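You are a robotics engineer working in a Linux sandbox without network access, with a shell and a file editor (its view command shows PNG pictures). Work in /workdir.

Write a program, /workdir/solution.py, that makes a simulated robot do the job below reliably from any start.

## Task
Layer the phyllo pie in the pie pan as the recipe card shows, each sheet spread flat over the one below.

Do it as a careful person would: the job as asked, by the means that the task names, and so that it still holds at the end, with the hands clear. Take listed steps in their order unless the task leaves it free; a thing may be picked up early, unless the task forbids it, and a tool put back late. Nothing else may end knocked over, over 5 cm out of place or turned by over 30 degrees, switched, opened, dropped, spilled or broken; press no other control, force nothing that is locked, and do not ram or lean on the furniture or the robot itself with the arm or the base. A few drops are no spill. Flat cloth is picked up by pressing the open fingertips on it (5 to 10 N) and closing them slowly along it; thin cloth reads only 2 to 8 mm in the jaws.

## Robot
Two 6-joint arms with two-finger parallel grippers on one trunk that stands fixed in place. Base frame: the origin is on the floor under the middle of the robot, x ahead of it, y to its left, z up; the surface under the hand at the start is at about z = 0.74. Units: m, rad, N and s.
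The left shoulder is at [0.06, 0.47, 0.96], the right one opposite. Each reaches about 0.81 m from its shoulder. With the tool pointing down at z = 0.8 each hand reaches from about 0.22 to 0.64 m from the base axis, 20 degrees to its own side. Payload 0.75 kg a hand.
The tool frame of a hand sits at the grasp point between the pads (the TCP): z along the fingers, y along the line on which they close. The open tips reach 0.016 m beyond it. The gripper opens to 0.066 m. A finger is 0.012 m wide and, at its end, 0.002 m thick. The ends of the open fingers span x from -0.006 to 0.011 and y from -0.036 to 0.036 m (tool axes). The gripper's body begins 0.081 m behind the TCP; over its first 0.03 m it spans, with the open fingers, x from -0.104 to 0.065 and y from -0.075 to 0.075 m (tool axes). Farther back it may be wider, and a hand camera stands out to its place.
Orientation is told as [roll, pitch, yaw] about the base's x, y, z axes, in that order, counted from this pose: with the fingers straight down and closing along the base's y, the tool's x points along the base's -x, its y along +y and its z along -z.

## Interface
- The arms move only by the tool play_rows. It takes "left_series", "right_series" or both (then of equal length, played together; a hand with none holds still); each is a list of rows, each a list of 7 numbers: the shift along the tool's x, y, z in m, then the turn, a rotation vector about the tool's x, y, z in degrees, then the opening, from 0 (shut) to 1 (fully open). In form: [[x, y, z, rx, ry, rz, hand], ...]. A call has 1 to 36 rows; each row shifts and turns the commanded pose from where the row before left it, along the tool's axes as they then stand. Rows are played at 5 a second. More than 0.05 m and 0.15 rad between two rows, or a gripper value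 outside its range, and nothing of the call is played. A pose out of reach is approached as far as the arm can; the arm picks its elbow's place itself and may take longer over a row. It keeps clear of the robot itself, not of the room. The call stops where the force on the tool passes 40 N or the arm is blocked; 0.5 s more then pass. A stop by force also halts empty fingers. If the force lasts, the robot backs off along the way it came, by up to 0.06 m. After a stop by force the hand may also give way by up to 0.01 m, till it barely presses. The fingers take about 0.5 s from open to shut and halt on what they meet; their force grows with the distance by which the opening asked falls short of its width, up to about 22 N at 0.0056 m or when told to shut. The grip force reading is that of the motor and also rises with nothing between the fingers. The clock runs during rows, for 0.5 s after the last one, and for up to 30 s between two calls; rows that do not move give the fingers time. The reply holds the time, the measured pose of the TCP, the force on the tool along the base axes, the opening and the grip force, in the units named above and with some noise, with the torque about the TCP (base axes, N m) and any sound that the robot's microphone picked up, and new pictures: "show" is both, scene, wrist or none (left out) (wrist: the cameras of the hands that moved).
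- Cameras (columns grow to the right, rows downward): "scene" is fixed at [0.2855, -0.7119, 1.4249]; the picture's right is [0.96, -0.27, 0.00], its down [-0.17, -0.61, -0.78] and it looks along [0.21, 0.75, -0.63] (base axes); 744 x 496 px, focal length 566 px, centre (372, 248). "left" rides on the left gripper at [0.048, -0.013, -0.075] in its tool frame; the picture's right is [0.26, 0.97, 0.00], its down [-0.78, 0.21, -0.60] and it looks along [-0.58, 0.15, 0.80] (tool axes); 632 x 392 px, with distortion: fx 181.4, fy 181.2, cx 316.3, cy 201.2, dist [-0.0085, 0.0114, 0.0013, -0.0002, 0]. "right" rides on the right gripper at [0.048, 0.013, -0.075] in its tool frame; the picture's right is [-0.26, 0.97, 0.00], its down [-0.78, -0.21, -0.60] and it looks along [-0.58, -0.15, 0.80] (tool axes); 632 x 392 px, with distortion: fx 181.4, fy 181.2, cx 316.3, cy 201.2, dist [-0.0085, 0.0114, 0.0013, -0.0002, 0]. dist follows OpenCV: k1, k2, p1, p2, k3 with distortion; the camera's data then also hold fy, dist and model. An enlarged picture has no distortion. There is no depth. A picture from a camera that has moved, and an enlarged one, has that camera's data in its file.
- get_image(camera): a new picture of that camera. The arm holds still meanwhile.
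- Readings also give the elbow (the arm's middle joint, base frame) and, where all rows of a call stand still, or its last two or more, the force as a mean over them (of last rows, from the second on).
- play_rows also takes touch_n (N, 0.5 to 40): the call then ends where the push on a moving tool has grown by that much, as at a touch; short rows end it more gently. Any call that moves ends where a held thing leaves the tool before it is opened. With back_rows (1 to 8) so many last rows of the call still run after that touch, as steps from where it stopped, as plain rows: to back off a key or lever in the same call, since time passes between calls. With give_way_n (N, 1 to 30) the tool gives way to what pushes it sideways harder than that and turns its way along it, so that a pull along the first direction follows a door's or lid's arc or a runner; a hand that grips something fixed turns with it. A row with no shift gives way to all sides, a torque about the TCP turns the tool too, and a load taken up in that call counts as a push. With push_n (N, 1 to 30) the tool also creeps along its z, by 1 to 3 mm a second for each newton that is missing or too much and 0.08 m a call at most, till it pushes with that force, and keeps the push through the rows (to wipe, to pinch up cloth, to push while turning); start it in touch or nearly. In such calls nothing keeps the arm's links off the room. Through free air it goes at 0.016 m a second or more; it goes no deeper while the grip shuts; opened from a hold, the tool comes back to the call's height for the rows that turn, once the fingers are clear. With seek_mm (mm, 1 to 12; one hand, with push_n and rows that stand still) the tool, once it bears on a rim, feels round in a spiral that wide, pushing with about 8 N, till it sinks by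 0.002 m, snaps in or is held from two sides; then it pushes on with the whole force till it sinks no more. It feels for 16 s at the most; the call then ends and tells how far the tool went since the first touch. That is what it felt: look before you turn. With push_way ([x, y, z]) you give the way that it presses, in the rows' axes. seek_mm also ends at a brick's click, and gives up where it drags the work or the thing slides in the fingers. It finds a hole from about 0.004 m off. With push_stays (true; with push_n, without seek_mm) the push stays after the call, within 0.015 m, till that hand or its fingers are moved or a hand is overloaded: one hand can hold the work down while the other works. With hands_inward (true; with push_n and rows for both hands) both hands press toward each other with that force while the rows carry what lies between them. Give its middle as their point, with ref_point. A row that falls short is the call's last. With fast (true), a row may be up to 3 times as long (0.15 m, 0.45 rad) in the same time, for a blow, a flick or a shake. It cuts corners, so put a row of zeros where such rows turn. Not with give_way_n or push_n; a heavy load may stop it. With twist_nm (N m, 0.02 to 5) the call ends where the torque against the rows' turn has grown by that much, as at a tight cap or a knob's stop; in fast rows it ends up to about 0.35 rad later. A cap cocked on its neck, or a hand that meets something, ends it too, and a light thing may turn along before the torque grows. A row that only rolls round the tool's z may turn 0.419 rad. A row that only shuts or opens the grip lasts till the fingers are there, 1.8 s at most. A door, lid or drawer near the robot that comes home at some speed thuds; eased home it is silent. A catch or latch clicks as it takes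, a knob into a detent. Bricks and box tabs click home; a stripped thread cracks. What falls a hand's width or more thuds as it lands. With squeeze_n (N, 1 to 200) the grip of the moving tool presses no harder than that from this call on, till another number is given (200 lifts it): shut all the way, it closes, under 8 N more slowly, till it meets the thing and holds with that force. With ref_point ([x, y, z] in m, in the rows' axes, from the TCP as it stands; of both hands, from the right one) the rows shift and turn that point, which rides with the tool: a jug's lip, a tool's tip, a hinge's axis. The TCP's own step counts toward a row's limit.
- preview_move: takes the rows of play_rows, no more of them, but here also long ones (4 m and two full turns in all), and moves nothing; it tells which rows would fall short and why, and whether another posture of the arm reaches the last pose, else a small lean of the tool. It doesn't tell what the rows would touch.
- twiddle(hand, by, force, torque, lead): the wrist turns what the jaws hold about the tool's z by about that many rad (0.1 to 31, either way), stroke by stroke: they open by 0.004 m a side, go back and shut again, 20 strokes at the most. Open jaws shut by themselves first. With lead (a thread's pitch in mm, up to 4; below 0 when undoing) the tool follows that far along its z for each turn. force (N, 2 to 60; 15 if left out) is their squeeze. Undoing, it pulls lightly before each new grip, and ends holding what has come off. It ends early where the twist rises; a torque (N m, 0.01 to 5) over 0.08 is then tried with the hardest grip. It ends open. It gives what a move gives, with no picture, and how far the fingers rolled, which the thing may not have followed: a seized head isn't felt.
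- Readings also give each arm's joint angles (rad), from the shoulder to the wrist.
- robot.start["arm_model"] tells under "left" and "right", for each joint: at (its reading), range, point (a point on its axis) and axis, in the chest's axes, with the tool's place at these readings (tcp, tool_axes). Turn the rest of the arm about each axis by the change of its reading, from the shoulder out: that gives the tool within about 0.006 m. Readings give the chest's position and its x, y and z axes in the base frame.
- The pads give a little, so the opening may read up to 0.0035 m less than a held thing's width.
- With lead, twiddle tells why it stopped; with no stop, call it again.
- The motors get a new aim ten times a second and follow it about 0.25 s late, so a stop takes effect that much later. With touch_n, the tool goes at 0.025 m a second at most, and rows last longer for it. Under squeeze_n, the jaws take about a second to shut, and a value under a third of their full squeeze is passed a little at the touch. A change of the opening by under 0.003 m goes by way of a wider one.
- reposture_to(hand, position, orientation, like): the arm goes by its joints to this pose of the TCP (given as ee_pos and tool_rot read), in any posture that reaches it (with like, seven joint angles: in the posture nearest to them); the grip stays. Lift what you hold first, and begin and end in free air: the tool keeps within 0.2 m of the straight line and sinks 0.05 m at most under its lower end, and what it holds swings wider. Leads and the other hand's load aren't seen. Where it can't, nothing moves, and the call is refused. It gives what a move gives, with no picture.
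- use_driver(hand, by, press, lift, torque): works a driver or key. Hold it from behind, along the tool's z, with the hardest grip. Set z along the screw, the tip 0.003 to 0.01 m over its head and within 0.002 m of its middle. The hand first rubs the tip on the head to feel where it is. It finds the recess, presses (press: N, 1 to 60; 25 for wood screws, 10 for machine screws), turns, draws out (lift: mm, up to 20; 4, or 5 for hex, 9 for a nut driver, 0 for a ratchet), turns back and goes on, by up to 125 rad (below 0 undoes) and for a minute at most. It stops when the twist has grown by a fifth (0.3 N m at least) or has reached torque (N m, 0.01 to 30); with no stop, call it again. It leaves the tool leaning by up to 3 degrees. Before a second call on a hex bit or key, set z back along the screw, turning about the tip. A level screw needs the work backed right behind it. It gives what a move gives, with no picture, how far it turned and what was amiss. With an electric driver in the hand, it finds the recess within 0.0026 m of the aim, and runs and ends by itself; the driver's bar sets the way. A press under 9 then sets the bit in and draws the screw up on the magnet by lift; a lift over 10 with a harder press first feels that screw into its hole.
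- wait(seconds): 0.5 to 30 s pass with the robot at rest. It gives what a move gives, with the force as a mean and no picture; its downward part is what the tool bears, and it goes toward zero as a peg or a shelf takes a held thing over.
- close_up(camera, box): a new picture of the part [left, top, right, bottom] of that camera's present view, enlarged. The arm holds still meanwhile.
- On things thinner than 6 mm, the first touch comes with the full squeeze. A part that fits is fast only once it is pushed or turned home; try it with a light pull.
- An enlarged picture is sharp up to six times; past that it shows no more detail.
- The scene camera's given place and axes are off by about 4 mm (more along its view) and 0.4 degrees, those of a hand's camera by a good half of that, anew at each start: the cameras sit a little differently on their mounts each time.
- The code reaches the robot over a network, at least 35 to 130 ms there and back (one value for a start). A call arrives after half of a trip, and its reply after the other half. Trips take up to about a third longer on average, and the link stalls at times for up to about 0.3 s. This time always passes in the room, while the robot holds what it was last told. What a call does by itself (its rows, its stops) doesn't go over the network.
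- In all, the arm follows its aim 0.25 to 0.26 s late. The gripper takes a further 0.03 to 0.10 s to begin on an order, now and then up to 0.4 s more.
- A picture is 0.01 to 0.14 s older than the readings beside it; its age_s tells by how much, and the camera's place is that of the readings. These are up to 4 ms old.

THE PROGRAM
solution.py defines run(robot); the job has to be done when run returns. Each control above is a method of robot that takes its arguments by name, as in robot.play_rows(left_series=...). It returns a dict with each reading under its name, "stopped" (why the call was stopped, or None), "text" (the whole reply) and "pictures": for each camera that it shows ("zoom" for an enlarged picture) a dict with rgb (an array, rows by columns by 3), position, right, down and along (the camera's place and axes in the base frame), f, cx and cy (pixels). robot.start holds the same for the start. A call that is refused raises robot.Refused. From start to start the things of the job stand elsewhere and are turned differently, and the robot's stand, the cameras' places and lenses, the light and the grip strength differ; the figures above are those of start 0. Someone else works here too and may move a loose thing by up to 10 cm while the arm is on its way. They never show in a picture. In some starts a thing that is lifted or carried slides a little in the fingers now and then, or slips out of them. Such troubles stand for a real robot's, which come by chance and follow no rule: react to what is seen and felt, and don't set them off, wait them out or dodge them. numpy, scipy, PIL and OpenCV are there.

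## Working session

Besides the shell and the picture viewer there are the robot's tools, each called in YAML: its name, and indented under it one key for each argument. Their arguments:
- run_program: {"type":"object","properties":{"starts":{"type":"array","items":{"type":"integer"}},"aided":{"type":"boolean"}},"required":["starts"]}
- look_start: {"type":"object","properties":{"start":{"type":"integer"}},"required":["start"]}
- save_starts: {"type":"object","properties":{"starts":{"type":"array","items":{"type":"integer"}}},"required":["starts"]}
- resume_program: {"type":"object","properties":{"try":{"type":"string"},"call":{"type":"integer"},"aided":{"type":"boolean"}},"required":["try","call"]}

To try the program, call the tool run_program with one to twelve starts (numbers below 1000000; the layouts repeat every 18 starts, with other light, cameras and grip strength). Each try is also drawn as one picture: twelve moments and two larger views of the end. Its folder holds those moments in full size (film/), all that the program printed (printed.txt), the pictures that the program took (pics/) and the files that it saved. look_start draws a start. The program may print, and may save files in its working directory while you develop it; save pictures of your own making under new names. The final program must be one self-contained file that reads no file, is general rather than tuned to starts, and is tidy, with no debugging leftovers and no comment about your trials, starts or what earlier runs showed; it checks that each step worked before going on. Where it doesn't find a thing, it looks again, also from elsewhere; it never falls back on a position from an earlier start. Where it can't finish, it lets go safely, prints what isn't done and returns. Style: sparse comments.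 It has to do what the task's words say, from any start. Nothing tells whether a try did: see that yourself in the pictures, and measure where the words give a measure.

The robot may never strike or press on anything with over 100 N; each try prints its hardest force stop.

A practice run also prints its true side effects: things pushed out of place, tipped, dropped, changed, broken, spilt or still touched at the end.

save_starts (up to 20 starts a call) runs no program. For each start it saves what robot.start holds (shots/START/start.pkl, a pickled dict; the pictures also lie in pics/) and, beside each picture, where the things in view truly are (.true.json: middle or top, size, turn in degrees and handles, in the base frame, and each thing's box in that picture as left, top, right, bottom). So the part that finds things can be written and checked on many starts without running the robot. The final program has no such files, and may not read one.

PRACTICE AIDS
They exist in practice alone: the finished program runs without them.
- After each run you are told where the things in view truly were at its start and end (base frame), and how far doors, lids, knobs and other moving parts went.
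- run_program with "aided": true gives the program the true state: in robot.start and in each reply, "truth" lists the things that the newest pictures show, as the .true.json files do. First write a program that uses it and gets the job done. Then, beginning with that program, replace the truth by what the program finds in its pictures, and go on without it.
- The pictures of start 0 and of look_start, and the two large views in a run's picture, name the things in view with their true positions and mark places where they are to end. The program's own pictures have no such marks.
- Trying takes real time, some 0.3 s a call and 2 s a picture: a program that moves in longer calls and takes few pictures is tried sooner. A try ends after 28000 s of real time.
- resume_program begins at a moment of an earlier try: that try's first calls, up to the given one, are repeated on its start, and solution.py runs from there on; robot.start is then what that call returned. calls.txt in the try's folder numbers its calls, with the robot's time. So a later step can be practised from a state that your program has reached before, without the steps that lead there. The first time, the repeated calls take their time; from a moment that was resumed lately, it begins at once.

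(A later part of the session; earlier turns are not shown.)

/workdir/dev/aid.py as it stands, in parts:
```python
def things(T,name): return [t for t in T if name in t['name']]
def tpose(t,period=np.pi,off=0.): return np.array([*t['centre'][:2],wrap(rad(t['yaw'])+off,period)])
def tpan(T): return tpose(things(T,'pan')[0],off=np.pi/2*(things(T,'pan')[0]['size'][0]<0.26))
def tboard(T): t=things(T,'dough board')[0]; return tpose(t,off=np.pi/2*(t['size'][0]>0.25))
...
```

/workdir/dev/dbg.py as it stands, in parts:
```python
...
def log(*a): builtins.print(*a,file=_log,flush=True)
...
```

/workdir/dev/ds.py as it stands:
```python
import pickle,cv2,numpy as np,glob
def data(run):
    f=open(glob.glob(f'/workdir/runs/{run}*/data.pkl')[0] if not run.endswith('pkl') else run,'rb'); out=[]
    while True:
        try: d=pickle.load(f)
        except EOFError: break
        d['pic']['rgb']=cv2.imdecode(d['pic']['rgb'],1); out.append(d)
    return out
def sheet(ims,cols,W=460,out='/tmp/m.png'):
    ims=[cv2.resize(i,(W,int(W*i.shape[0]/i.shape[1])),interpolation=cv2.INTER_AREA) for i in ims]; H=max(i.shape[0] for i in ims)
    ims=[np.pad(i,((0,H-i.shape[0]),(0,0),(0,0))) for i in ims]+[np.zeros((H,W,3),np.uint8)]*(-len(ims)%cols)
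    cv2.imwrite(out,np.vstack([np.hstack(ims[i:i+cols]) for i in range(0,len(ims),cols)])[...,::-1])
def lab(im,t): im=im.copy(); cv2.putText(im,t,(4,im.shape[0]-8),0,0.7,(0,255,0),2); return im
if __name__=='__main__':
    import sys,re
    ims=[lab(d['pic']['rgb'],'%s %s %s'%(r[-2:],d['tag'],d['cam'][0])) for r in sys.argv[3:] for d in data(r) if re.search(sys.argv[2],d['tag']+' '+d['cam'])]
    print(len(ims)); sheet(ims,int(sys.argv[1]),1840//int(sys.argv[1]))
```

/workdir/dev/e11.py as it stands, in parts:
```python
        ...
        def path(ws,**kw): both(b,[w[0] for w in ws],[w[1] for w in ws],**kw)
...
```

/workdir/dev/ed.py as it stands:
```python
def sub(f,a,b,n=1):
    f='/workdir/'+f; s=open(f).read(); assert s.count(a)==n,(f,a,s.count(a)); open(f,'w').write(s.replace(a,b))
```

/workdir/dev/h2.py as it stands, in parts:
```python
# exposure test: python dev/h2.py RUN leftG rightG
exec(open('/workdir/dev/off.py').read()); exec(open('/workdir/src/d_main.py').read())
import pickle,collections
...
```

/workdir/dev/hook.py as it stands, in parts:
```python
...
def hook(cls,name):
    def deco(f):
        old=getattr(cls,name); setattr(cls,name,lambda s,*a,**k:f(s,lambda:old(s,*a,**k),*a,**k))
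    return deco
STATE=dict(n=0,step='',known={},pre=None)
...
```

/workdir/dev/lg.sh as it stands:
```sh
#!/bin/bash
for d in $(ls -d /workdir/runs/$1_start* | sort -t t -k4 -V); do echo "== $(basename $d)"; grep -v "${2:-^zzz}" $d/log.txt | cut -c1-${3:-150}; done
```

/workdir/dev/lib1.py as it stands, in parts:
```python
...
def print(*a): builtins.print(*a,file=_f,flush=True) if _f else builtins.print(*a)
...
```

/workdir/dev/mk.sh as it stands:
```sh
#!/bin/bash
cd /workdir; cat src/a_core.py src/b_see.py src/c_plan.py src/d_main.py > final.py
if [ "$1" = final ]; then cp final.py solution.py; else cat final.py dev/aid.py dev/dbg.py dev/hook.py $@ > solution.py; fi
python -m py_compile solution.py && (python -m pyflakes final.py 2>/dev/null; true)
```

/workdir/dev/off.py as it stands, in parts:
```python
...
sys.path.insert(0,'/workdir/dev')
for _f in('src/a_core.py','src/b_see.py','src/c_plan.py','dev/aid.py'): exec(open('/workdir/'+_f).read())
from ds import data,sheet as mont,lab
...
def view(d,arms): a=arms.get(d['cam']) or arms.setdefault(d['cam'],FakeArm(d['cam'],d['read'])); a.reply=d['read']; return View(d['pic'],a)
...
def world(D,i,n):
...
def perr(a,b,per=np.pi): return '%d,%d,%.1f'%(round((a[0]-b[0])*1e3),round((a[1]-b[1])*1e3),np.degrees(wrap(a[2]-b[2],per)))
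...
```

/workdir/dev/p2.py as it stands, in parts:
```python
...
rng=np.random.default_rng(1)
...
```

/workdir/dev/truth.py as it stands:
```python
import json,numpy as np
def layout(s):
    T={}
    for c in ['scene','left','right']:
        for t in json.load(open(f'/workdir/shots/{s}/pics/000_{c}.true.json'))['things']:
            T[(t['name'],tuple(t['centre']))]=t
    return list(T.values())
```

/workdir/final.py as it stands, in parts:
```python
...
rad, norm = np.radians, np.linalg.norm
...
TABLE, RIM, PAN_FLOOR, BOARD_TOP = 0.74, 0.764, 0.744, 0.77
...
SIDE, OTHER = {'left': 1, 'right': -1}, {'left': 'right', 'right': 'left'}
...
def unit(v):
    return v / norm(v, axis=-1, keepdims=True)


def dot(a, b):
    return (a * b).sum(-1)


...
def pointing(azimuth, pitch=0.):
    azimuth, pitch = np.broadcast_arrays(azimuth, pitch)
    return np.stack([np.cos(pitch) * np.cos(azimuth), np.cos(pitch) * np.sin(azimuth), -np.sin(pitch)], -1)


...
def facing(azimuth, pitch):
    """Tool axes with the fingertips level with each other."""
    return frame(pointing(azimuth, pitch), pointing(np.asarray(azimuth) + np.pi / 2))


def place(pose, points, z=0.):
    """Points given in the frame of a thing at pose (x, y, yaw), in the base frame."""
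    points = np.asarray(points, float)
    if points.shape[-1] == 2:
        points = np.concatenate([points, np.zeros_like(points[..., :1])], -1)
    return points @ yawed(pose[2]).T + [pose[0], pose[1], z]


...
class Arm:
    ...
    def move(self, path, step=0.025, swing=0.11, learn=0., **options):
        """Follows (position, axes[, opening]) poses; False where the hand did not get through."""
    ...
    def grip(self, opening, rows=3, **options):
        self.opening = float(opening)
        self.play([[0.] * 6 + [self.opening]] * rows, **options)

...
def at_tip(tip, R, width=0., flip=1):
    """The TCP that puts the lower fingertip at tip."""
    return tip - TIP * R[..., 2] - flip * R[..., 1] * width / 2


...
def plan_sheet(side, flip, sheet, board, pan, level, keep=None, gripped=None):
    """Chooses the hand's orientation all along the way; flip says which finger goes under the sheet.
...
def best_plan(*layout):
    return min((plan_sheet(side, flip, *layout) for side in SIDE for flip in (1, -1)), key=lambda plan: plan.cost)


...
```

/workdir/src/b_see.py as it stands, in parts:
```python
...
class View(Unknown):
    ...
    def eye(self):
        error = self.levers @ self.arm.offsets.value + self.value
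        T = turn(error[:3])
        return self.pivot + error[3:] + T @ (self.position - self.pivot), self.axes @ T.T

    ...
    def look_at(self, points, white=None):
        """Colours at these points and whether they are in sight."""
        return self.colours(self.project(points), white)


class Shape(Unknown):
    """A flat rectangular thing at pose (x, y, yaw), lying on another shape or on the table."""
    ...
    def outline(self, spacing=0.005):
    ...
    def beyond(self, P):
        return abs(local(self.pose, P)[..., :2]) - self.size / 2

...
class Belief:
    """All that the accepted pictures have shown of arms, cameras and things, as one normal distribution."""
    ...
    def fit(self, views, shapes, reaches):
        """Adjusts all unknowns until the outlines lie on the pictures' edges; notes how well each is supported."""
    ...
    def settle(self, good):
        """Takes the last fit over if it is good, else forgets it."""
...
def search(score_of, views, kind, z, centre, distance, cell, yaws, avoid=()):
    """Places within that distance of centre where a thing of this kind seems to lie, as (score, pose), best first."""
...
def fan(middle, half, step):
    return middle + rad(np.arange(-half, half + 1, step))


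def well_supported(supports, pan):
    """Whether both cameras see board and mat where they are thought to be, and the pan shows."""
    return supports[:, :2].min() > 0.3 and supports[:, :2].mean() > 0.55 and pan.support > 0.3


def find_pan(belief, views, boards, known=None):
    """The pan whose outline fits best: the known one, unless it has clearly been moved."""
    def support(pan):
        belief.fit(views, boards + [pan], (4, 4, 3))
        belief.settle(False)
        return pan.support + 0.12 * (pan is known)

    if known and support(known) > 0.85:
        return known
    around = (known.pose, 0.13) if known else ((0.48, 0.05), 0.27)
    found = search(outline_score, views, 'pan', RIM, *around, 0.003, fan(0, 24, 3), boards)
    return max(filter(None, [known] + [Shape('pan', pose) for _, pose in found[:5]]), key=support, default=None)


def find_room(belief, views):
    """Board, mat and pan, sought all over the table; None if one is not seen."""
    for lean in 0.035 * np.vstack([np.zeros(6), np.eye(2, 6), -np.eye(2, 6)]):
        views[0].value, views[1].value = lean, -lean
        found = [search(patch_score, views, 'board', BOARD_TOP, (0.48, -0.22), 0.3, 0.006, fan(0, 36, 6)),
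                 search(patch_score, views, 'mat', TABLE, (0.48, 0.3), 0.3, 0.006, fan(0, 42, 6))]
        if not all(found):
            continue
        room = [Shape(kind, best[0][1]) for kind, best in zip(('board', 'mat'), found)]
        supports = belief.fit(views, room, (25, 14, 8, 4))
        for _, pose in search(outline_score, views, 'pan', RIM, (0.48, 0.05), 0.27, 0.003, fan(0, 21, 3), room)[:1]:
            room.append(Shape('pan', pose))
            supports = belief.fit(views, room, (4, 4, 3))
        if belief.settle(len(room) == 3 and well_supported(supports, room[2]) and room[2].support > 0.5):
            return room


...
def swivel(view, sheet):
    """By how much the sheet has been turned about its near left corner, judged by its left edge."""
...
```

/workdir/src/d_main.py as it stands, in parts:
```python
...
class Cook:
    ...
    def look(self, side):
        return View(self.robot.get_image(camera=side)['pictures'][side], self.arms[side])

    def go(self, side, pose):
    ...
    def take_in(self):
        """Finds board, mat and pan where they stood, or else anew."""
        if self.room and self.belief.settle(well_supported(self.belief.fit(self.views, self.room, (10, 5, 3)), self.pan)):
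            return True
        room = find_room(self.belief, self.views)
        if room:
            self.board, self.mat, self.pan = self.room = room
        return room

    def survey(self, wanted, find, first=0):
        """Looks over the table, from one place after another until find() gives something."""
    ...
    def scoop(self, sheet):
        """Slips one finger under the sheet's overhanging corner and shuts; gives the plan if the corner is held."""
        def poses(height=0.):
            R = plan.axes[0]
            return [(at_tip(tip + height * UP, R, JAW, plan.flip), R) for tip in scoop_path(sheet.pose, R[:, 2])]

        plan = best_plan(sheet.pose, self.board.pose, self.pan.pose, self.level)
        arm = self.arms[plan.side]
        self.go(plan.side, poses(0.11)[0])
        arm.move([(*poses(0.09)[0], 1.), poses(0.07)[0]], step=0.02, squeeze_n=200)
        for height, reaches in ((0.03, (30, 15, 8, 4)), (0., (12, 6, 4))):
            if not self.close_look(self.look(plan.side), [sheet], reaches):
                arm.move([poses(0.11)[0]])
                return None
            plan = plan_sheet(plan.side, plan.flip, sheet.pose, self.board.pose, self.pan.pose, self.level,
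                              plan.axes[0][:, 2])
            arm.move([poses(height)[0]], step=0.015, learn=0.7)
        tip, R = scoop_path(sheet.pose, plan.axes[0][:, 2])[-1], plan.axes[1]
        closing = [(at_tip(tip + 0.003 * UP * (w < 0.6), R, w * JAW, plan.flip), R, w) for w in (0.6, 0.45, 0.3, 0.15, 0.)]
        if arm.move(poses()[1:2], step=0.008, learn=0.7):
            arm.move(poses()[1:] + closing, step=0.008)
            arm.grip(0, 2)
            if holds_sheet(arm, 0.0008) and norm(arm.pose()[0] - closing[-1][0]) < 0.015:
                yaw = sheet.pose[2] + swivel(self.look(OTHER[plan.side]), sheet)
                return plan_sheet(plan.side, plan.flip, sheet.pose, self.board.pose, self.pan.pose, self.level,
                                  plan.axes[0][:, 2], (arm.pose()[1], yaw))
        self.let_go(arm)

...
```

```bash
cd /workdir; export OMP_NUM_THREADS=1 OPENBLAS_NUM_THREADS=1; python - <<'E'
import sys; sys.path.insert(0,'dev')
from ed import sub
f='src/b_see.py'; s=open(f).read(); a=s.index('def find_pan('); b=s.index('def find_room(')
s=s[:a]+'''def find_pan(views, boards, known=None):
    """The known pan if it still seems to stand where it stood, else the likeliest; None if none is seen."""
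    found = search(outline_score, views, 'pan', RIM, (0.48, 0.05), 0.27, 0.003, fan(0, 21, 3), boards)
    if known and any(norm((pose - known.pose)[:2]) < 0.018 and score > 0.6 * found[0][0] for score, pose in found):
        return known
    return Shape('pan', found[0][1]) if found else None


def has_shifted(pan, before, after):
    """Whether the pan's rim differs between two pictures from one place, where no dark arm hides it."""
    points, normals = pan.outline()
    P = place(pan.pose, points[:, None] + normals[:, None] * np.arange(-0.03, 0.015, 0.003)[:, None], RIM)
    (old, seen), (new, _) = ((rgb[..., 1], seen) for rgb, seen in (before.look_at(P), after.look_at(P)))
    clear = seen.all(1) & (new.min(1) > 0.8 * old.min(1).clip(max=0.7))
    alike = dot(*(unit(light[clear] - light[clear].mean(1, keepdims=True) + 1e-6) for light in (old, new)))
    return (alike < 0.6).sum() > 0.25 * (clear.sum() + 10)


'''+s[b:]
open(f,'w').write(s)
sub(f,"""        supports = belief.fit(views, room, (25, 14, 8, 4))
        for _, pose in search(outline_score, views, 'pan', RIM, (0.48, 0.05), 0.27, 0.003, fan(0, 21, 3), room)[:1]:
            room.append(Shape('pan', pose))
            supports = belief.fit(views, room, (4, 4, 3))
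        if belief.settle(len(room) == 3 and well_supported(supports, room[2]) and room[2].support > 0.5):
            return room
""","""        belief.fit(views, room, (25, 14, 8, 4))
        pan = find_pan(views, room)
        if belief.settle(pan and well_supported(belief.fit(views, room + [pan], (4, 4, 3)), pan) and pan.support > 0.5):
            return room + [pan]
""")
f='src/d_main.py'
sub(f,"""        if self.room and self.belief.settle(well_supported(self.belief.fit(self.views, self.room, (10, 5, 3)), self.pan)):
            return True
""","""        if self.room:
            supported = well_supported(self.belief.fit(self.views, self.room, (10, 5, 3)), self.pan)
            if self.belief.settle(supported and find_pan(self.views, self.room[:2], self.pan) is self.pan):
                return True
""")
sub(f,"""                yaw = sheet.pose[2] + swivel(self.look(OTHER[plan.side]), sheet)
                return plan_sheet(plan.side, plan.flip, sheet.pose, self.board.pose, self.pan.pose, self.level,
                                  plan.axes[0][:, 2], (arm.pose()[1], yaw))
""","""                before, view = next(v for v in self.views if v.arm is not arm), self.look(OTHER[plan.side])
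                view.value = before.value
                if not has_shifted(self.pan, before, view):
                    return replanned((arm.pose()[1], sheet.pose[2] + swivel(view, sheet)))
""")
sub(f,"""            plan = plan_sheet(plan.side, plan.flip, sheet.pose, self.board.pose, self.pan.pose, self.level,
                              plan.axes[0][:, 2])
""","""            plan = replanned()
""")
sub(f,"""        plan = best_plan(sheet.pose""","""        def replanned(gripped=None):
            return plan_sheet(plan.side, plan.flip, sheet.pose, self.board.pose, self.pan.pose, self.level,
                              plan.axes[0][:, 2], gripped)

        plan = best_plan(sheet.pose""")
sub(f,'''and shuts; gives the plan if the corner is held."""''','''and shuts.

        Gives the plan if the corner is held and the pan still stands where the plan has it."""''')
E
cat > dev/p11.py <<'E'
exec(open('/workdir/dev/p2.py').read().split("if __name__")[0]); exec(open('/workdir/src/d_main.py').read())
import collections; C=collections.Counter()
for f in sorted(sum((glob.glob('/workdir/runs/%s'%r) for r in sys.argv[1:]),[])):
    run=f.split('/')[-1]; D=data(run); arms={}; n=int(run.split('start')[1]); cook=Cook.__new__(Cook); cook.belief=Belief(); cook.room=None
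    for i,(a,b) in enumerate(zip(D,D[1:])):
        if not('survey' in a['tag'] and a['cam']=='left' and b['cam']=='right' and b['tag']==a['tag']): continue
        cook.views=[view(x,arms) for x in(a,b)]; old=cook.room; ok=cook.take_in(); tp=tpan(world(D,i,n)); C['n']+=1
        if not ok or (old and cook.room is not old) or norm((cook.pan.pose-tp)[:2])>0.02: print(run,a['tag'],bool(ok),'new' if cook.room is not old else 'kept',cook.room and perr(cook.pan.pose,tp))
        if ok and rng.random()<0.4:
            d=np.r_[rng.uniform(0.025,0.1)*pointing(rng.uniform(0,7))[:2],0]; k=Shape('pan',cook.pan.pose+d); p=find_pan(cook.views,cook.room[:2],k)
            r='missed' if p is k else 'followed' if norm((p.pose-cook.pan.pose)[:2])<0.015 else 'wrong'; C[r,old is None]+=1
print(C)
E
python dev/p11.py '051_*' '039_*' > /tmp/a.txt & python dev/p11.py '042_*' '038_*[15]' > /tmp/b.txt; wait; tail -25 /tmp/a.txt;  tail -25 /tmp/b.txt
```

```text
051_start135 06survey True new 4,12,1.2
Counter({'n': 257, ('followed', False): 106, ('missed', False): 6, ('followed', True): 6})
Counter({'n': 188, ('followed', False): 76, ('followed', True): 5, ('missed', False): 3})
```

```bash
cd /workdir; export OMP_NUM_THREADS=1 OPENBLAS_NUM_THREADS=1; python - <<'E'
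exec(open('/workdir/dev/off.py').read())
D=data('051_start135'); print(D[0]['read']['left_joint angles'],D[0]['read']['right_joint angles'])
for n in range(18):
    T=[t for t in layout(n) if 'centre' in t]; pan=Shape('pan',tpan(T)); O=[Shape('board',tboard(T))]+[Shape('mat',tpose(t)) for t in things(T,'filling board')]+[Shape(k,tpose(t,off=np.pi/2)) for k in('butter','feta') for t in things(T,k)]
    out=[]
    for a in range(0,360,45):
        d=0
        while d<0.1 and all(o.beyond(place(pan.pose+np.r_[(d+0.01)*pointing(rad(a))[:2],0],pan.outline()[0])).max(-1).min()>0.008 for o in O): d+=0.01
        out.append(round(d*100))
    print(n,pan.pose[:2]*100,out)
E
```

```text
[0.888, 0.192, 0.0, 1.4, 0.002, 1.567, 0.887] [0.794, 0.452, 0.0, 1.227, -0.002, 1.482, 0.789]
0 [46.2 -0.2] [11, 3, 2, 3, 11, 2, 1, 2]
1 [41.4  8.4] [11, 4, 3, 5, 11, 5, 4, 6]
2 [45.5 -3.4] [11, 1, 1, 2, 11, 5, 3, 5]
3 [51.6 -3.1] [11, 11, 11, 11, 11, 4, 3, 4]
4 [45.1  8.3] [11, 4, 3, 4, 11, 5, 3, 4]
5 [47.2 -5.2] [11, 4, 3, 7, 11, 2, 1, 2]
6 [41.8  5.2] [11, 4, 3, 4, 11, 5, 3, 5]
7 [43.4  3.9] [11, 10, 6, 9, 11, 8, 4, 5]
8 [50.6 -3.9] [11, 4, 3, 4, 11, 3, 2, 4]
9 [49.2  4.7] [11, 11, 7, 10, 11, 2, 1, 3]
10 [53.4  8.5] [11, 6, 4, 6, 11, 5, 4, 8]
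11 [47.2  3.2] [11, 2, 1, 2, 11, 10, 5, 6]
12 [40.  12.3] [11, 8, 2, 4, 11, 3, 2, 3]
13 [45.  16.3] [11, 2, 2, 3, 11, 4, 2, 3]
14 [50.9  7.3] [11, 6, 5, 9, 11, 6, 5, 8]
15 [44.4  7.1] [11, 5, 4, 7, 11, 7, 4, 7]
16 [48.3  8.1] [11, 2, 1, 4, 11, 8, 6, 8]
17 [41.2 -7.3] [11, 6, 4, 11, 11, 6, 4, 7]
```

```bash
cd /workdir; export OMP_NUM_THREADS=1 OPENBLAS_NUM_THREADS=1; cat > dev/shove.py <<'E'


SHOVES={(51.6,-3.1):(-0.05,0.06),(43.4,3.9):(-0.05,0.05),(50.9,7.3):(-0.06,0.05),(41.2,-7.3):(-0.04,0.05),(47.2,3.2):(-0.05,-0.04),(46.2,-0.2):(-0.08,0),(44.4,7.1):(0.03,0.04)}
@hook(Cook,'add_sheet')
def _(s,go,below):
    if below is None:
        s.survey('room',lambda:True); tp=tpan(STATE['T'])
        for k,d in SHOVES.items():
            if norm(tp[:2]*100-k)<0.5:
                arm=s.arms['left']; R=facing(rad(-30),rad(80)); pose=s.pan.pose.copy(); at=lambda q,z:(at_tip(place(pose,q,z),R),R)
                s.go('left',at((0,0),0.86)); arm.grip(0)
                for i,half in((1,0.098),(0,0.131)):
                    e=np.eye(2)[i]*np.sign(d[i])
                    if d[i]: arm.move([at(e*(half-0.03),0.80),at(e*(half-0.03),0.757),at(e*(half+abs(d[i])),0.757),at(e*(half+abs(d[i])-0.02),0.757),at(e*(half+abs(d[i])-0.02),0.83)],step=0.01); pose[:2]=place(pose,e*abs(d[i]))[:2]
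                STATE['force']=int(k[0]*10)%3
    STATE['sheets']=STATE.get('sheets',-1)+1
    return go()
_shifted=has_shifted
def has_shifted(*a):
    r=_shifted(*a)
    if r: log('  SHIFT SEEN')
    if STATE.get('force')==STATE['sheets']: STATE['force']=None; log('  forced let-go'); return True
    return r
E
dev/mk.sh dev/shove.py
```

```text
(no output)
```

run_program:
  starts: [135,165,169,176,179,173,162,177]
  aided: true

```text
start 135: the program ran to its end; ended at 250 s after 144 calls; force stops 0; side effects: none; picture: runs/052_start135/film.png
truly, at the start (base frame, m): half phyllo sheet middle [0.42, -0.274, 0.77], its own corners [[0.321, -0.162, 0.763], [0.283, -0.336, 0.763], [0.519, -0.387, 0.77], [0.557, -0.213, 0.77]], 100% lying open; half phyllo sheet middle [0.427, -0.24, 0.77], its own corners [[0.328, -0.128, 0.762], [0.29, -0.301, 0.763], [0.527, -0.353, 0.771], [0.564, -0.179, 0.77]], 100% lying open; half phyllo sheet middle [0.434, -0.206, 0.77], its own corners [[0.336, -0.093, 0.762], [0.298, -0.267, 0.764], [0.534, -0.318, 0.771], [0.572, -0.144, 0.77]], 100% lying open; butter pat middle [0.422, 0.287, 0.753], turned 123.0 degrees; butter pat middle [0.341, 0.454, 0.749], turned 131.0 degrees; feta slice middle [0.561, 0.405, 0.75], turned 12.0 degrees; feta slice middle [0.541, 0.29, 0.753], turned 178.0 degrees; pie pan middle [0.492, 0.048, 0.752], turned -89.0 degrees; dough board middle [0.446, -0.244, 0.755], turned -102.0 degrees; filling board middle [0.45, 0.359, 0.744], turned -75.0 degrees; recipe card middle [0.759, -0.056, 0.873], turned -90.0 degrees
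truly, at the end (base frame, m): half phyllo sheet middle [0.491, 0.038, 0.754], its own corners [[0.376, 0.134, 0.763], [0.365, -0.042, 0.745], [0.606, -0.057, 0.745], [0.616, 0.119, 0.744]], 100% lying open; half phyllo sheet middle [0.495, 0.047, 0.748], its own corners [[0.375, 0.13, 0.763], [0.378, -0.044, 0.747], [0.615, -0.039, 0.744], [0.611, 0.139, 0.744]], 100% lying open; half phyllo sheet middle [0.459, 0.054, 0.745], its own corners [[0.448, 0.141, 0.75], [0.476, -0.034, 0.745], [0.566, -0.02, 0.744], [0.538, 0.155, 0.75]], 72% lying open; pie pan middle [0.492, 0.048, 0.752], turned -89.0 degrees
The pie is layered.

start 165: the program ran to its end; ended at 104 s after 62 calls; force stops 0; side effects: none; picture: runs/052_start165/film.png
truly, at the start (base frame, m): half phyllo sheet middle [0.517, -0.382, 0.77], its own corners [[0.376, -0.333, 0.763], [0.429, -0.503, 0.763], [0.66, -0.431, 0.77], [0.607, -0.261, 0.77]], 100% lying open; half phyllo sheet middle [0.507, -0.349, 0.77], its own corners [[0.366, -0.299, 0.762], [0.418, -0.469, 0.763], [0.649, -0.398, 0.771], [0.597, -0.228, 0.77]], 100% lying open; half phyllo sheet middle [0.497, -0.315, 0.77], its own corners [[0.356, -0.266, 0.762], [0.408, -0.436, 0.764], [0.639, -0.364, 0.771], [0.586, -0.194, 0.77]], 100% lying open; butter pat middle [0.624, 0.325, 0.753], turned 116.0 degrees; butter pat middle [0.519, 0.259, 0.753], turned 132.0 degrees; feta slice middle [0.625, 0.245, 0.753], turned 126.0 degrees; feta slice middle [0.362, 0.304, 0.745], turned -155.0 degrees; pie pan middle [0.516, -0.031, 0.752], turned -88.0 degrees; dough board middle [0.526, -0.343, 0.755], turned -73.0 degrees; filling board middle [0.553, 0.24, 0.744], turned -85.0 degrees
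truly, at the end (base frame, m): half phyllo sheet middle [0.517, -0.382, 0.77], its own corners [[0.376, -0.333, 0.763], [0.429, -0.503, 0.763], [0.66, -0.431, 0.77], [0.607, -0.261, 0.77]], 100% lying open; half phyllo sheet middle [0.507, -0.349, 0.77], its own corners [[0.366, -0.299, 0.762], [0.418, -0.469, 0.763], [0.649, -0.398, 0.771], [0.597, -0.228, 0.77]], 100% lying open; half phyllo sheet middle [0.497, -0.315, 0.77], its own corners [[0.356, -0.266, 0.762], [0.408, -0.436, 0.764], [0.639, -0.364, 0.771], [0.586, -0.194, 0.77]], 100% lying open; butter pat middle [0.624, 0.325, 0.753], turned 116.0 degrees; butter pat middle [0.519, 0.259, 0.753], turned 132.0 degrees; feta slice middle [0.625, 0.245, 0.753], turned 126.0 degrees; feta slice middle [0.362, 0.304, 0.745], turned -155.0 degrees; pie pan middle [0.479, 0.021, 0.752], turned -87.0 degrees
Stopped: cannot get hold of the sheet. Not done: sheet, butter, sheet, feta, sheet.

start 169: the program ran to its end; ended at 309 s after 173 calls; force stops 0; side effects: none; picture: runs/052_start169/film.png
truly, at the start (base frame, m): half phyllo sheet middle [0.467, -0.316, 0.77], its own corners [[0.326, -0.266, 0.763], [0.378, -0.436, 0.763], [0.609, -0.366, 0.77], [0.558, -0.196, 0.77]], 100% lying open; half phyllo sheet middle [0.457, -0.283, 0.77], its own corners [[0.317, -0.232, 0.762], [0.367, -0.403, 0.763], [0.599, -0.333, 0.771], [0.548, -0.163, 0.77]], 100% lying open; half phyllo sheet middle [0.447, -0.249, 0.77], its own corners [[0.306, -0.199, 0.762], [0.357, -0.369, 0.764], [0.589, -0.299, 0.771], [0.538, -0.129, 0.77]], 100% lying open; butter pat middle [0.365, 0.248, 0.745], turned 52.0 degrees; butter pat middle [0.49, 0.256, 0.753], turned -131.0 degrees;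 feta slice middle [0.443, 0.485, 0.745], turned 97.0 degrees; feta slice middle [0.648, 0.344, 0.75], turned -1.0 degrees; pie pan middle [0.434, 0.039, 0.752], turned -84.0 degrees; dough board middle [0.476, -0.277, 0.755], turned -73.0 degrees; filling board middle [0.524, 0.347, 0.744], turned -82.0 degrees
truly, at the end (base frame, m): half phyllo sheet middle [0.378, 0.084, 0.755], its own corners [[0.268, 0.148, 0.787], [0.268, -0.016, 0.744], [0.506, 0.01, 0.745], [0.487, 0.184, 0.744]], 100% lying open; half phyllo sheet middle [0.391, 0.076, 0.748], its own corners [[0.257, 0.131, 0.759], [0.296, -0.039, 0.745], [0.528, 0.018, 0.744], [0.485, 0.191, 0.744]], 100% lying open; half phyllo sheet middle [0.397, 0.066, 0.744], its own corners [[0.27, 0.147, 0.745], [0.281, -0.031, 0.744], [0.524, -0.015, 0.744], [0.512, 0.163, 0.744]], 100% lying open; pie pan middle [0.394, 0.077, 0.752], turned -84.0 degrees
The pie is layered.

start 176: the program ran to its end; ended at 328 s after 174 calls; force stops 0; side effects: none; picture: runs/052_start176/film.png
truly, at the start (base frame, m): half phyllo sheet middle [0.446, -0.266, 0.77], its own corners [[0.336, -0.164, 0.763], [0.317, -0.341, 0.763], [0.557, -0.368, 0.77], [0.577, -0.191, 0.77]], 100% lying open; half phyllo sheet middle [0.45, -0.231, 0.77], its own corners [[0.34, -0.13, 0.762], [0.321, -0.306, 0.763], [0.561, -0.333, 0.771], [0.58, -0.156, 0.77]], 100% lying open; half phyllo sheet middle [0.454, -0.196, 0.77], its own corners [[0.344, -0.095, 0.762], [0.324, -0.272, 0.764], [0.565, -0.298, 0.771], [0.584, -0.121, 0.77]], 100% lying open; butter pat middle [0.394, 0.444, 0.745], turned 80.0 degrees; butter pat middle [0.581, 0.396, 0.753], turned 77.0 degrees; feta slice middle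 [0.667, 0.373, 0.752], turned 24.0 degrees; feta slice middle [0.436, 0.303, 0.75], turned -120.0 degrees; pie pan middle [0.509, 0.073, 0.752], turned -98.0 degrees; dough board middle [0.47, -0.233, 0.755], turned -96.0 degrees
truly, at the end (base frame, m): half phyllo sheet middle [0.464, 0.125, 0.755], its own corners [[0.352, 0.225, 0.754], [0.336, 0.048, 0.753], [0.575, 0.026, 0.744], [0.591, 0.202, 0.744]], 100% lying open; half phyllo sheet middle [0.457, 0.122, 0.75], its own corners [[0.359, 0.233, 0.753], [0.322, 0.06, 0.755], [0.556, 0.01, 0.753], [0.593, 0.184, 0.746]], 100% lying open; half phyllo sheet middle [0.459, 0.121, 0.744], its own corners [[0.358, 0.23, 0.753], [0.322, 0.057, 0.744], [0.561, 0.01, 0.744], [0.595, 0.185, 0.744]], 100% lying open; pie pan middle [0.463, 0.128, 0.752], turned -98.0 degrees
The pie is layered.

start 179: the program ran to its end; ended at 299 s after 171 calls; force stops 0; side effects: none; picture: runs/052_start179/film.png
truly, at the start (base frame, m): half phyllo sheet middle [0.418, -0.413, 0.77], its own corners [[0.307, -0.313, 0.763], [0.289, -0.49, 0.763], [0.53, -0.514, 0.77], [0.548, -0.337, 0.77]], 100% lying open; half phyllo sheet middle [0.422, -0.379, 0.77], its own corners [[0.311, -0.278, 0.762], [0.293, -0.455, 0.763], [0.533, -0.48, 0.771], [0.551, -0.302, 0.77]], 100% lying open; half phyllo sheet middle [0.425, -0.344, 0.77], its own corners [[0.315, -0.243, 0.762], [0.296, -0.42, 0.764], [0.537, -0.445, 0.771], [0.555, -0.268, 0.77]], 100% lying open; butter pat middle [0.504, 0.109, 0.749], turned 24.0 degrees; butter pat middle [0.353, 0.167, 0.745], turned -41.0 degrees; feta slice middle [0.483, 0.372, 0.75], turned 106.0 degrees; feta slice middle [0.616, 0.34, 0.75], turned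 -137.0 degrees; pie pan middle [0.412, -0.073, 0.752], turned -96.0 degrees; dough board middle [0.442, -0.381, 0.755], turned -96.0 degrees; filling board middle [0.519, 0.228, 0.744], turned -103.0 degrees; recipe card middle [0.774, -0.138, 0.873], turned -77.0 degrees
truly, at the end (base frame, m): half phyllo sheet middle [0.397, 0.001, 0.758], its own corners [[0.282, 0.056, 0.789], [0.294, -0.106, 0.75], [0.527, -0.063, 0.755], [0.5, 0.108, 0.769]], 100% lying open; half phyllo sheet middle [0.382, -0.026, 0.748], its own corners [[0.277, 0.067, 0.769], [0.254, -0.102, 0.745], [0.493, -0.126, 0.744], [0.509, 0.051, 0.744]], 100% lying open; half phyllo sheet middle [0.383, -0.03, 0.745], its own corners [[0.28, 0.075, 0.76], [0.248, -0.098, 0.745], [0.488, -0.138, 0.744], [0.517, 0.038, 0.744]], 100% lying open; pie pan middle [0.391, -0.024, 0.752], turned -96.0 degrees
The pie is layered.

start 173: the program ran to its end; ended at 315 s after 172 calls; force stops 0; side effects: none; picture: runs/052_start173/film.png
truly, at the start (base frame, m): half phyllo sheet middle [0.527, -0.33, 0.77], its own corners [[0.388, -0.275, 0.763], [0.433, -0.447, 0.763], [0.667, -0.385, 0.77], [0.622, -0.213, 0.77]], 100% lying open; half phyllo sheet middle [0.518, -0.297, 0.77], its own corners [[0.379, -0.241, 0.762], [0.424, -0.413, 0.763], [0.658, -0.352, 0.771], [0.613, -0.179, 0.77]], 100% lying open; half phyllo sheet middle [0.509, -0.263, 0.77], its own corners [[0.37, -0.207, 0.762], [0.415, -0.379, 0.764], [0.649, -0.318, 0.771], [0.604, -0.146, 0.77]], 100% lying open; butter pat middle [0.554, 0.422, 0.745], turned 11.0 degrees; butter pat middle [0.571, 0.327, 0.753], turned 43.0 degrees; feta slice middle [0.344, 0.305, 0.745], turned -21.0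 degrees; feta slice middle [0.44, 0.23, 0.753], turned 20.0 degrees; pie pan middle [0.472, 0.032, 0.752], turned -88.0 degrees; filling board middle [0.5, 0.27, 0.744], turned -90.0 degrees; dough board middle [0.538, -0.291, 0.755], turned -75.0 degrees
truly, at the end (base frame, m): half phyllo sheet middle [0.429, 0.026, 0.755], its own corners [[0.312, 0.107, 0.776], [0.312, -0.066, 0.744], [0.552, -0.059, 0.744], [0.547, 0.118, 0.754]], 100% lying open; half phyllo sheet middle [0.439, 0.045, 0.75], its own corners [[0.307, 0.11, 0.76], [0.337, -0.062, 0.745], [0.569, -0.022, 0.756], [0.544, 0.147, 0.77]], 100% lying open; half phyllo sheet middle [0.43, 0.019, 0.744], its own corners [[0.315, 0.116, 0.748], [0.303, -0.061, 0.744], [0.546, -0.078, 0.744], [0.557, 0.1, 0.744]], 100% lying open; pie pan middle [0.428, 0.027, 0.752], turned -89.0 degrees
The pie is layered.

start 162: the program ran to its end; ended at 291 s after 173 calls; force stops 0; side effects: none; picture: runs/052_start162/film.png
truly, at the start (base frame, m): half phyllo sheet middle [0.427, -0.329, 0.77], its own corners [[0.341, -0.206, 0.763], [0.284, -0.375, 0.763], [0.513, -0.452, 0.77], [0.57, -0.283, 0.77]], 100% lying open; half phyllo sheet middle [0.438, -0.296, 0.77], its own corners [[0.352, -0.173, 0.762], [0.295, -0.342, 0.763], [0.524, -0.419, 0.771], [0.581, -0.25, 0.77]], 100% lying open; half phyllo sheet middle [0.449, -0.263, 0.77], its own corners [[0.363, -0.14, 0.762], [0.306, -0.309, 0.764], [0.536, -0.386, 0.771], [0.592, -0.217, 0.77]], 100% lying open; butter pat middle [0.549, 0.219, 0.753], turned -139.0 degrees; butter pat middle [0.591, 0.322, 0.749], turned 65.0 degrees; feta slice middle [0.332, 0.189, 0.745], turned 46.0 degrees; feta slice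 middle [0.307, 0.293, 0.745], turned -49.0 degrees; pie pan middle [0.462, -0.002, 0.752], turned -89.0 degrees; filling board middle [0.48, 0.271, 0.744], turned -65.0 degrees; dough board middle [0.457, -0.302, 0.755], turned -109.0 degrees
truly, at the end (base frame, m): half phyllo sheet middle [0.524, -0.006, 0.755], its own corners [[0.404, 0.084, 0.761], [0.403, -0.092, 0.745], [0.642, -0.098, 0.751], [0.645, 0.079, 0.747]], 100% lying open; half phyllo sheet middle [0.527, -0.008, 0.749], its own corners [[0.409, 0.083, 0.75], [0.405, -0.095, 0.745], [0.644, -0.1, 0.75], [0.649, 0.078, 0.746]], 100% lying open; half phyllo sheet middle [0.528, -0.006, 0.744], its own corners [[0.409, 0.086, 0.745], [0.405, -0.092, 0.744], [0.648, -0.098, 0.744], [0.652, 0.08, 0.744]], 100% lying open; butter pat middle [0.526, 0.064, 0.749], turned 3.0 degrees; pie pan middle [0.53, 0.005, 0.752], turned -89.0 degrees
The pie is layered.

start 177: the program ran to its end; ended at 311 s after 172 calls; force stops 0; side effects: none; picture: runs/052_start177/film.png
truly, at the start (base frame, m): half phyllo sheet middle [0.429, -0.299, 0.77], its own corners [[0.291, -0.24, 0.763], [0.333, -0.413, 0.763], [0.568, -0.357, 0.77], [0.526, -0.184, 0.77]], 100% lying open; half phyllo sheet middle [0.421, -0.265, 0.77], its own corners [[0.284, -0.206, 0.762], [0.324, -0.379, 0.763], [0.56, -0.323, 0.771], [0.518, -0.15, 0.77]], 100% lying open; half phyllo sheet middle [0.413, -0.231, 0.77], its own corners [[0.275, -0.172, 0.762], [0.316, -0.345, 0.764], [0.552, -0.289, 0.771], [0.51, -0.116, 0.77]], 100% lying open; butter pat middle [0.603, 0.35, 0.751], turned 75.0 degrees; butter pat middle [0.307, 0.343, 0.745], turned -123.0 degrees; feta slice middle [0.409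, 0.363, 0.753], turned 157.0 degrees; feta slice middle [0.528, 0.264, 0.753], turned 94.0 degrees; pie pan middle [0.444, 0.071, 0.752], turned -94.0 degrees; dough board middle [0.44, -0.26, 0.755], turned -77.0 degrees; filling board middle [0.489, 0.357, 0.744], turned -115.0 degrees
truly, at the end (base frame, m): half phyllo sheet middle [0.454, 0.106, 0.756], its own corners [[0.345, 0.206, 0.767], [0.324, 0.033, 0.749], [0.562, 0.003, 0.744], [0.584, 0.18, 0.745]], 100% lying open; half phyllo sheet middle [0.463, 0.118, 0.749], its own corners [[0.345, 0.205, 0.759], [0.345, 0.029, 0.751], [0.582, 0.03, 0.753], [0.582, 0.207, 0.747]], 100% lying open; half phyllo sheet middle [0.464, 0.121, 0.745], its own corners [[0.343, 0.207, 0.753], [0.343, 0.031, 0.744], [0.585, 0.033, 0.753], [0.585, 0.21, 0.748]], 100% lying open; pie pan middle [0.451, 0.115, 0.752], turned -95.0 degrees
The pie is layered.
```

```bash
cd /workdir; dev/lg.sh 052 '^butter t[0-9.]* c.*PUT\|^feta t[0-9.]* c.*PUT\|The pie\|^end\|OUTLOOK\|look [bf]\|^butter.*MISSED\|^feta.*MISSED' 125
```

```text
== 052_start135
room pan 4,13,1 board ? mat ?
sheet l-1 c  6 s-6,46 g3,40 e8,40 sw0 w1.3-1.3 => open 0.72 short -151 mid 15,12 yaw 8 z [10  1  0  7] f0.83
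sheet l+1 c  7 s-66,38 g-76,35 e-64,35 sw0 w1.3-1.4 => open 1.00 short 0 mid 3,-1 yaw 0 z [13  0  0  0] f1.00
sheet l+1 c  7 s-66,38 g-70,35 e-58,35 sw0 w1.8-1.4 => open 1.00 short -1 mid -1,-9 yaw -5 z [19  1  1  0] f1.00
== 052_start162
room pan 4,-1,-0 board ? mat ?
room pan 3,1,0 board ? mat ?
  MOVED pan [0.068 0.007 0.   ]
  forced let-go
sheet MISSED
sheet r+1 c  8 s-6,38 g8,35 e26,45 sw0 w1.0-1.0 => open 1.00 short 0 mid -4,-11 yaw -3 z [3 0 1 0] f1.00
sheet r+1 c  6 s-6,38 g14,35 e26,35 sw2 w1.2-1.2 => open 1.00 short -5 mid -8,-13 yaw -4 z [16  1 16 14] f1.00
sheet r+1 c  9 s-6,38 g14,35 e26,40 sw6 w1.4-1.0 => open 1.00 short -3 mid -7,-12 yaw -2 z [17  1  7  3] f1.00
== 052_start165
room pan 9,-3,-1 board ? mat ?
room pan 7,-1,-2 board ? mat ?
  MOVED pan [-0.037  0.052  0.   ]
   look s BAD sup 0.88 err 1,-18,-1 pan 7,-1,-2 rest [0. 0. 0.] [0 0 0]
sheet MISSED
   look s BAD sup 0.88 err 2,-17,-1 pan 7,-1,-2 rest [0. 0. 0.] [0 0 0]
sheet MISSED
   look s BAD sup 0.92 err 1,-9,-1 pan 6,0,-2 rest [0. 0. 0.] [0 0 0]
sheet MISSED
   look s BAD sup 0.90 err 2,-9,-1 pan 2,0,-1 rest [0. 0. 0.] [0 0 0]
sheet MISSED
   look s BAD sup 0.89 err 3,-15,-0 pan 2,1,-1 rest [0. 0. 0.] [0 0 0]
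sheet MISSED
Stopped: cannot get hold of the sheet. Not done: sheet, butter, sheet, feta, sheet.
== 052_start169
room pan -3,-4,-2 board ? mat ?
room pan -2,-1,-1 board ? mat ?
  MOVED pan [-0.04   0.038  0.   ]
sheet l+1 c 31 s-74,38 g-82,41 e-94,40 sw-1 w1.3-1.3 => open 1.00 short 0 mid 1,-11 yaw -2 z [2 0 1 0] f1.00
sheet r+1 c 51 s-54,46 g2,40 e38,73 sw2 w1.5-1.5 => open 1.00 short -4 mid -2,-1 yaw 8 z [21  1  7  7] f1.00
  forced let-go
sheet MISSED
sheet r+1 c 46 s-6,50 g2,40 e38,65 sw-2 w1.6-1.6 => open 1.00 short -21 mid -11,6 yaw 2 z [43  0  1  0] f1.00
== 052_start173
room pan 1,5,-1 board ? mat ?
room pan -2,6,-2 board ? mat ?
  MOVED pan [-0.044 -0.005  0.   ]
sheet r+1 c 21 s-2,38 g2,36 e-10,58 sw0 w1.5-1.5 => open 1.00 short 0 mid 2,-8 yaw -5 z [5 0 0 0] f1.00
  forced let-go
sheet MISSED
sheet r+1 c 21 s-6,38 g2,35 e-10,58 sw1 w1.5-1.5 => open 1.00 short -20 mid 14,13 yaw 11 z [49  1 15 23] f0.99
sheet r+1 c 22 s-6,38 g2,40 e-10,58 sw0 w1.4-1.4 => open 1.00 short -6 mid 12,16 yaw 8 z [16  1 12 26] f0.96
== 052_start176
room pan 1,3,-1 board ? mat ?
room pan 1,4,-1 board ? mat ?
  MOVED pan [-0.046  0.055  0.   ]
sheet l+1 c  8 s-70,38 g-70,35 e-76,40 sw-1 w1.7-1.7 => open 1.00 short -1 mid -3,-8 yaw -3 z [11  0  0  0] f1.00
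sheet l+1 c  8 s-70,38 g-70,35 e-76,40 sw-1 w1.1-1.1 => open 1.00 short -3 mid -5,-8 yaw -4 z [22  4  0 12] f1.00
  forced let-go
sheet MISSED
sheet l+1 c  8 s-74,38 g-70,35 e-76,35 sw2 w1.4-1.4 => open 1.00 short -1 mid 1,-3 yaw 3 z [10  9  0  0] f1.00
== 052_start177
room pan 8,11,0 board ? mat ?
room pan 3,8,-1 board ? mat ?
  MOVED pan [0.007 0.044 0.   ]
  forced let-go
sheet MISSED
sheet l+1 c 15 s-86,50 g-82,45 e-88,40 sw-10 w1.5-1.5 => open 1.00 short -8 mid 14,6 yaw 6 z [22  0 10  4] f1.00
sheet l+1 c 74 s-82,38 g-82,41 e-94,35 sw-4 w1.6-1.6 => open 1.00 short -6 mid 12,4 yaw 5 z [17  1 10  3] f1.00
sheet r+1 c 76 s-58,58 g86,65 e26,40 sw2 w0.9-0.8 => open 1.00 short -2 mid 4,-9 yaw -2 z [23  5  0  1] f1.00
== 052_start179
room pan 4,0,-1 board ? mat ?
room pan 3,4,-1 board ? mat ?
  MOVED pan [-0.021  0.049  0.   ]
sheet r+1 c 24 s-31,46 g-16,40 e-10,73 sw0 w1.7-1.7 => open 1.00 short -7 mid -6,-9 yaw -2 z [28  0  0  0] f1.00
  forced let-go
sheet MISSED
sheet r+1 c 26 s-34,46 g-16,40 e14,73 sw-10 w1.3-1.3 => open 1.00 short -9 mid -6,-5 yaw 1 z [30  1  0  0] f1.00
sheet r+1 c 29 s-34,46 g-16,40 e38,65 sw-15 w1.6-1.6 => open 1.00 short -25 mid 7,24 yaw 18 z [45  6 11 25] f1.00
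```

```bash
cd /workdir; export OMP_NUM_THREADS=1; head -19 runs/052_start135/rows.txt | cut -c1-130;  head -9 runs/052_start162/rows.txt | cut -c1-130; python - <<'E'
exec(open('/workdir/dev/off.py').read())
D=data('052_start135'); ims=[lab(d['pic']['rgb'],'135 %s %s'%(d['tag'],d['cam'][0])) for d in D[6:10]]
for d in D[7:10]: print([t['own_corners'] for t in things(d['truth'],'sheet') if t['centre'][1]>-0.22])
D=data('052_start165'); ims+=[lab(d['pic']['rgb'],'165 %s %s'%(d['tag'],d['cam'][0])) for d in D[5:10]]
mont(ims,3,560)
D=data('052_start162')
for d in D[3:8]: print(d['n'],d['tag'],[t['centre'] for t in things(d['truth'],'pan')])
E
```

```text
2 01survey l 1 t2.4 p [ 247  236 1242] F [ 0  0 -2] w 0.0 gf 25.1 ask 0.00 
4 01survey r 1 t5.1 p [ 247 -236 1242] F [ 1  1 -3] w 0.0 gf 22.6 ask 0.00 
10 03close l 6 t13.5 p [328 -85 845] F [1 0 2] w 65.9 gf 0.0 ask 1.00 
   look s OK sup 0.92 err 4,8,1 pan 2,8,1 rest [0.1 0.1 0.1] [0 1 0]
12 04close l 3 t15.4 p [324 -94 812] F [-2  7  2] w 65.9 gf 0.1 ask 1.00 
   look s OK sup 0.87 err 5,8,1 pan 2,8,1 rest [0.3 0.1 0. ] [ 0  1 -1]
14 05close l 2 t17.1 p [325 -96 786] F [-2  6  2] w 65.9 gf 0.1 ask 1.00 
15 05close l 5 t18.7 p [ 357 -110  784] F [-2  7  1] w 65.9 gf 0.1 ask 1.00 
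   entry miss [-3 -2 -1]
16 05close l 14 t22.1 p [ 346 -101  794] F [  2 -10   0] w 1.4 gf 32.9 ask 0.00 
17 05close l 2 t23.1 p [ 346 -101  794] F [ 2 -8  0] w 1.4 gf 33.2 ask 0.00 
19 06drag l 16 t27.0 p [460 -55 893] F [ 5 -9 -2] w 1.3 gf 32.7 ask 0.00 
20 06drag l 17 t31.0 p [480  68 880] F [ 5 -5 -3] w 1.3 gf 33.7 ask 0.00 
21 06drag l 11 t33.8 p [414 115 817] F [ 0 -2  2] w 1.3 gf 33.1 ask 0.00 
22 06drag l 4 t35.1 p [390 122 783] F [ 0 -1  2] w 1.3 gf 32.9 ask 0.00 
23 06drag l 6 t36.9 p [361 120 800] F [ 2 -4 -4] w 19.8 gf 0.2 ask 0.30 
24 06drag l 7 t38.9 p [361 119 902] F [ 0  0 -3] w 19.8 gf 0.1 ask 0.30 
26 07survey l 1 t42.0 p [ 247  236 1241] F [ 0  0 -2] w 0.1 gf 25.8 ask 0.00 
32 09close l 7 t49.7 p [340 463 826] F [0 0 3] w 65.8 gf 0.0 ask 1.00 
2 01survey r 1 t2.5 p [ 247 -236 1242] F [ 2  1 -2] w 0.2 gf 26.1 ask 0.00 
4 01survey l 1 t5.1 p [ 247  236 1242] F [ 2 -3  1] w 0.1 gf 25.6 ask 0.00 
8 01survey l 3 t9.5 p [462   3 865] F [-6  7  0] w 0.1 gf 26.0 ask 0.00 
9 01survey l 36 t17.3 p [273  -3 806] F [ 0 -1 -3] w 0.1 gf 25.7 ask 0.00 
10 01survey l 4 t18.6 p [274  -4 842] F [ 0 -1 -4] w 0.1 gf 25.4 ask 0.00 
12 02survey l 1 t21.2 p [ 246  233 1240] F [ 0  0 -2] w 0.1 gf 25.9 ask 0.00 
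16 03close r 7 t29.4 p [ 348 -144  855] F [0 0 2] w 66.0 gf 0.0 ask 1.00 
   look s OK sup 0.90 err 6,1,0 pan 5,3,0 rest [-0.3  0.1 -0. ] [ 0  1 -1]
18 04close r 3 t31.3 p [ 350 -145  816] F [-1 -2  2] w 66.0 gf 0.1 ask 1.00 
[[[0.336, -0.093, 0.762], [0.298, -0.267, 0.764], [0.534, -0.318, 0.771], [0.572, -0.144, 0.77]]]
[[[0.336, -0.093, 0.762], [0.298, -0.267, 0.764], [0.534, -0.318, 0.771], [0.572, -0.144, 0.77]]]
[[[0.336, -0.099, 0.797], [0.295, -0.264, 0.769], [0.532, -0.314, 0.771], [0.569, -0.14, 0.77]]]
5 01survey [[0.462, -0.002, 0.752]]
6 01survey [[0.462, -0.002, 0.752]]
13 02survey [[0.53, 0.005, 0.752]]
14 02survey [[0.53, 0.005, 0.752]]
17 03close [[0.53, 0.005, 0.752]]
```

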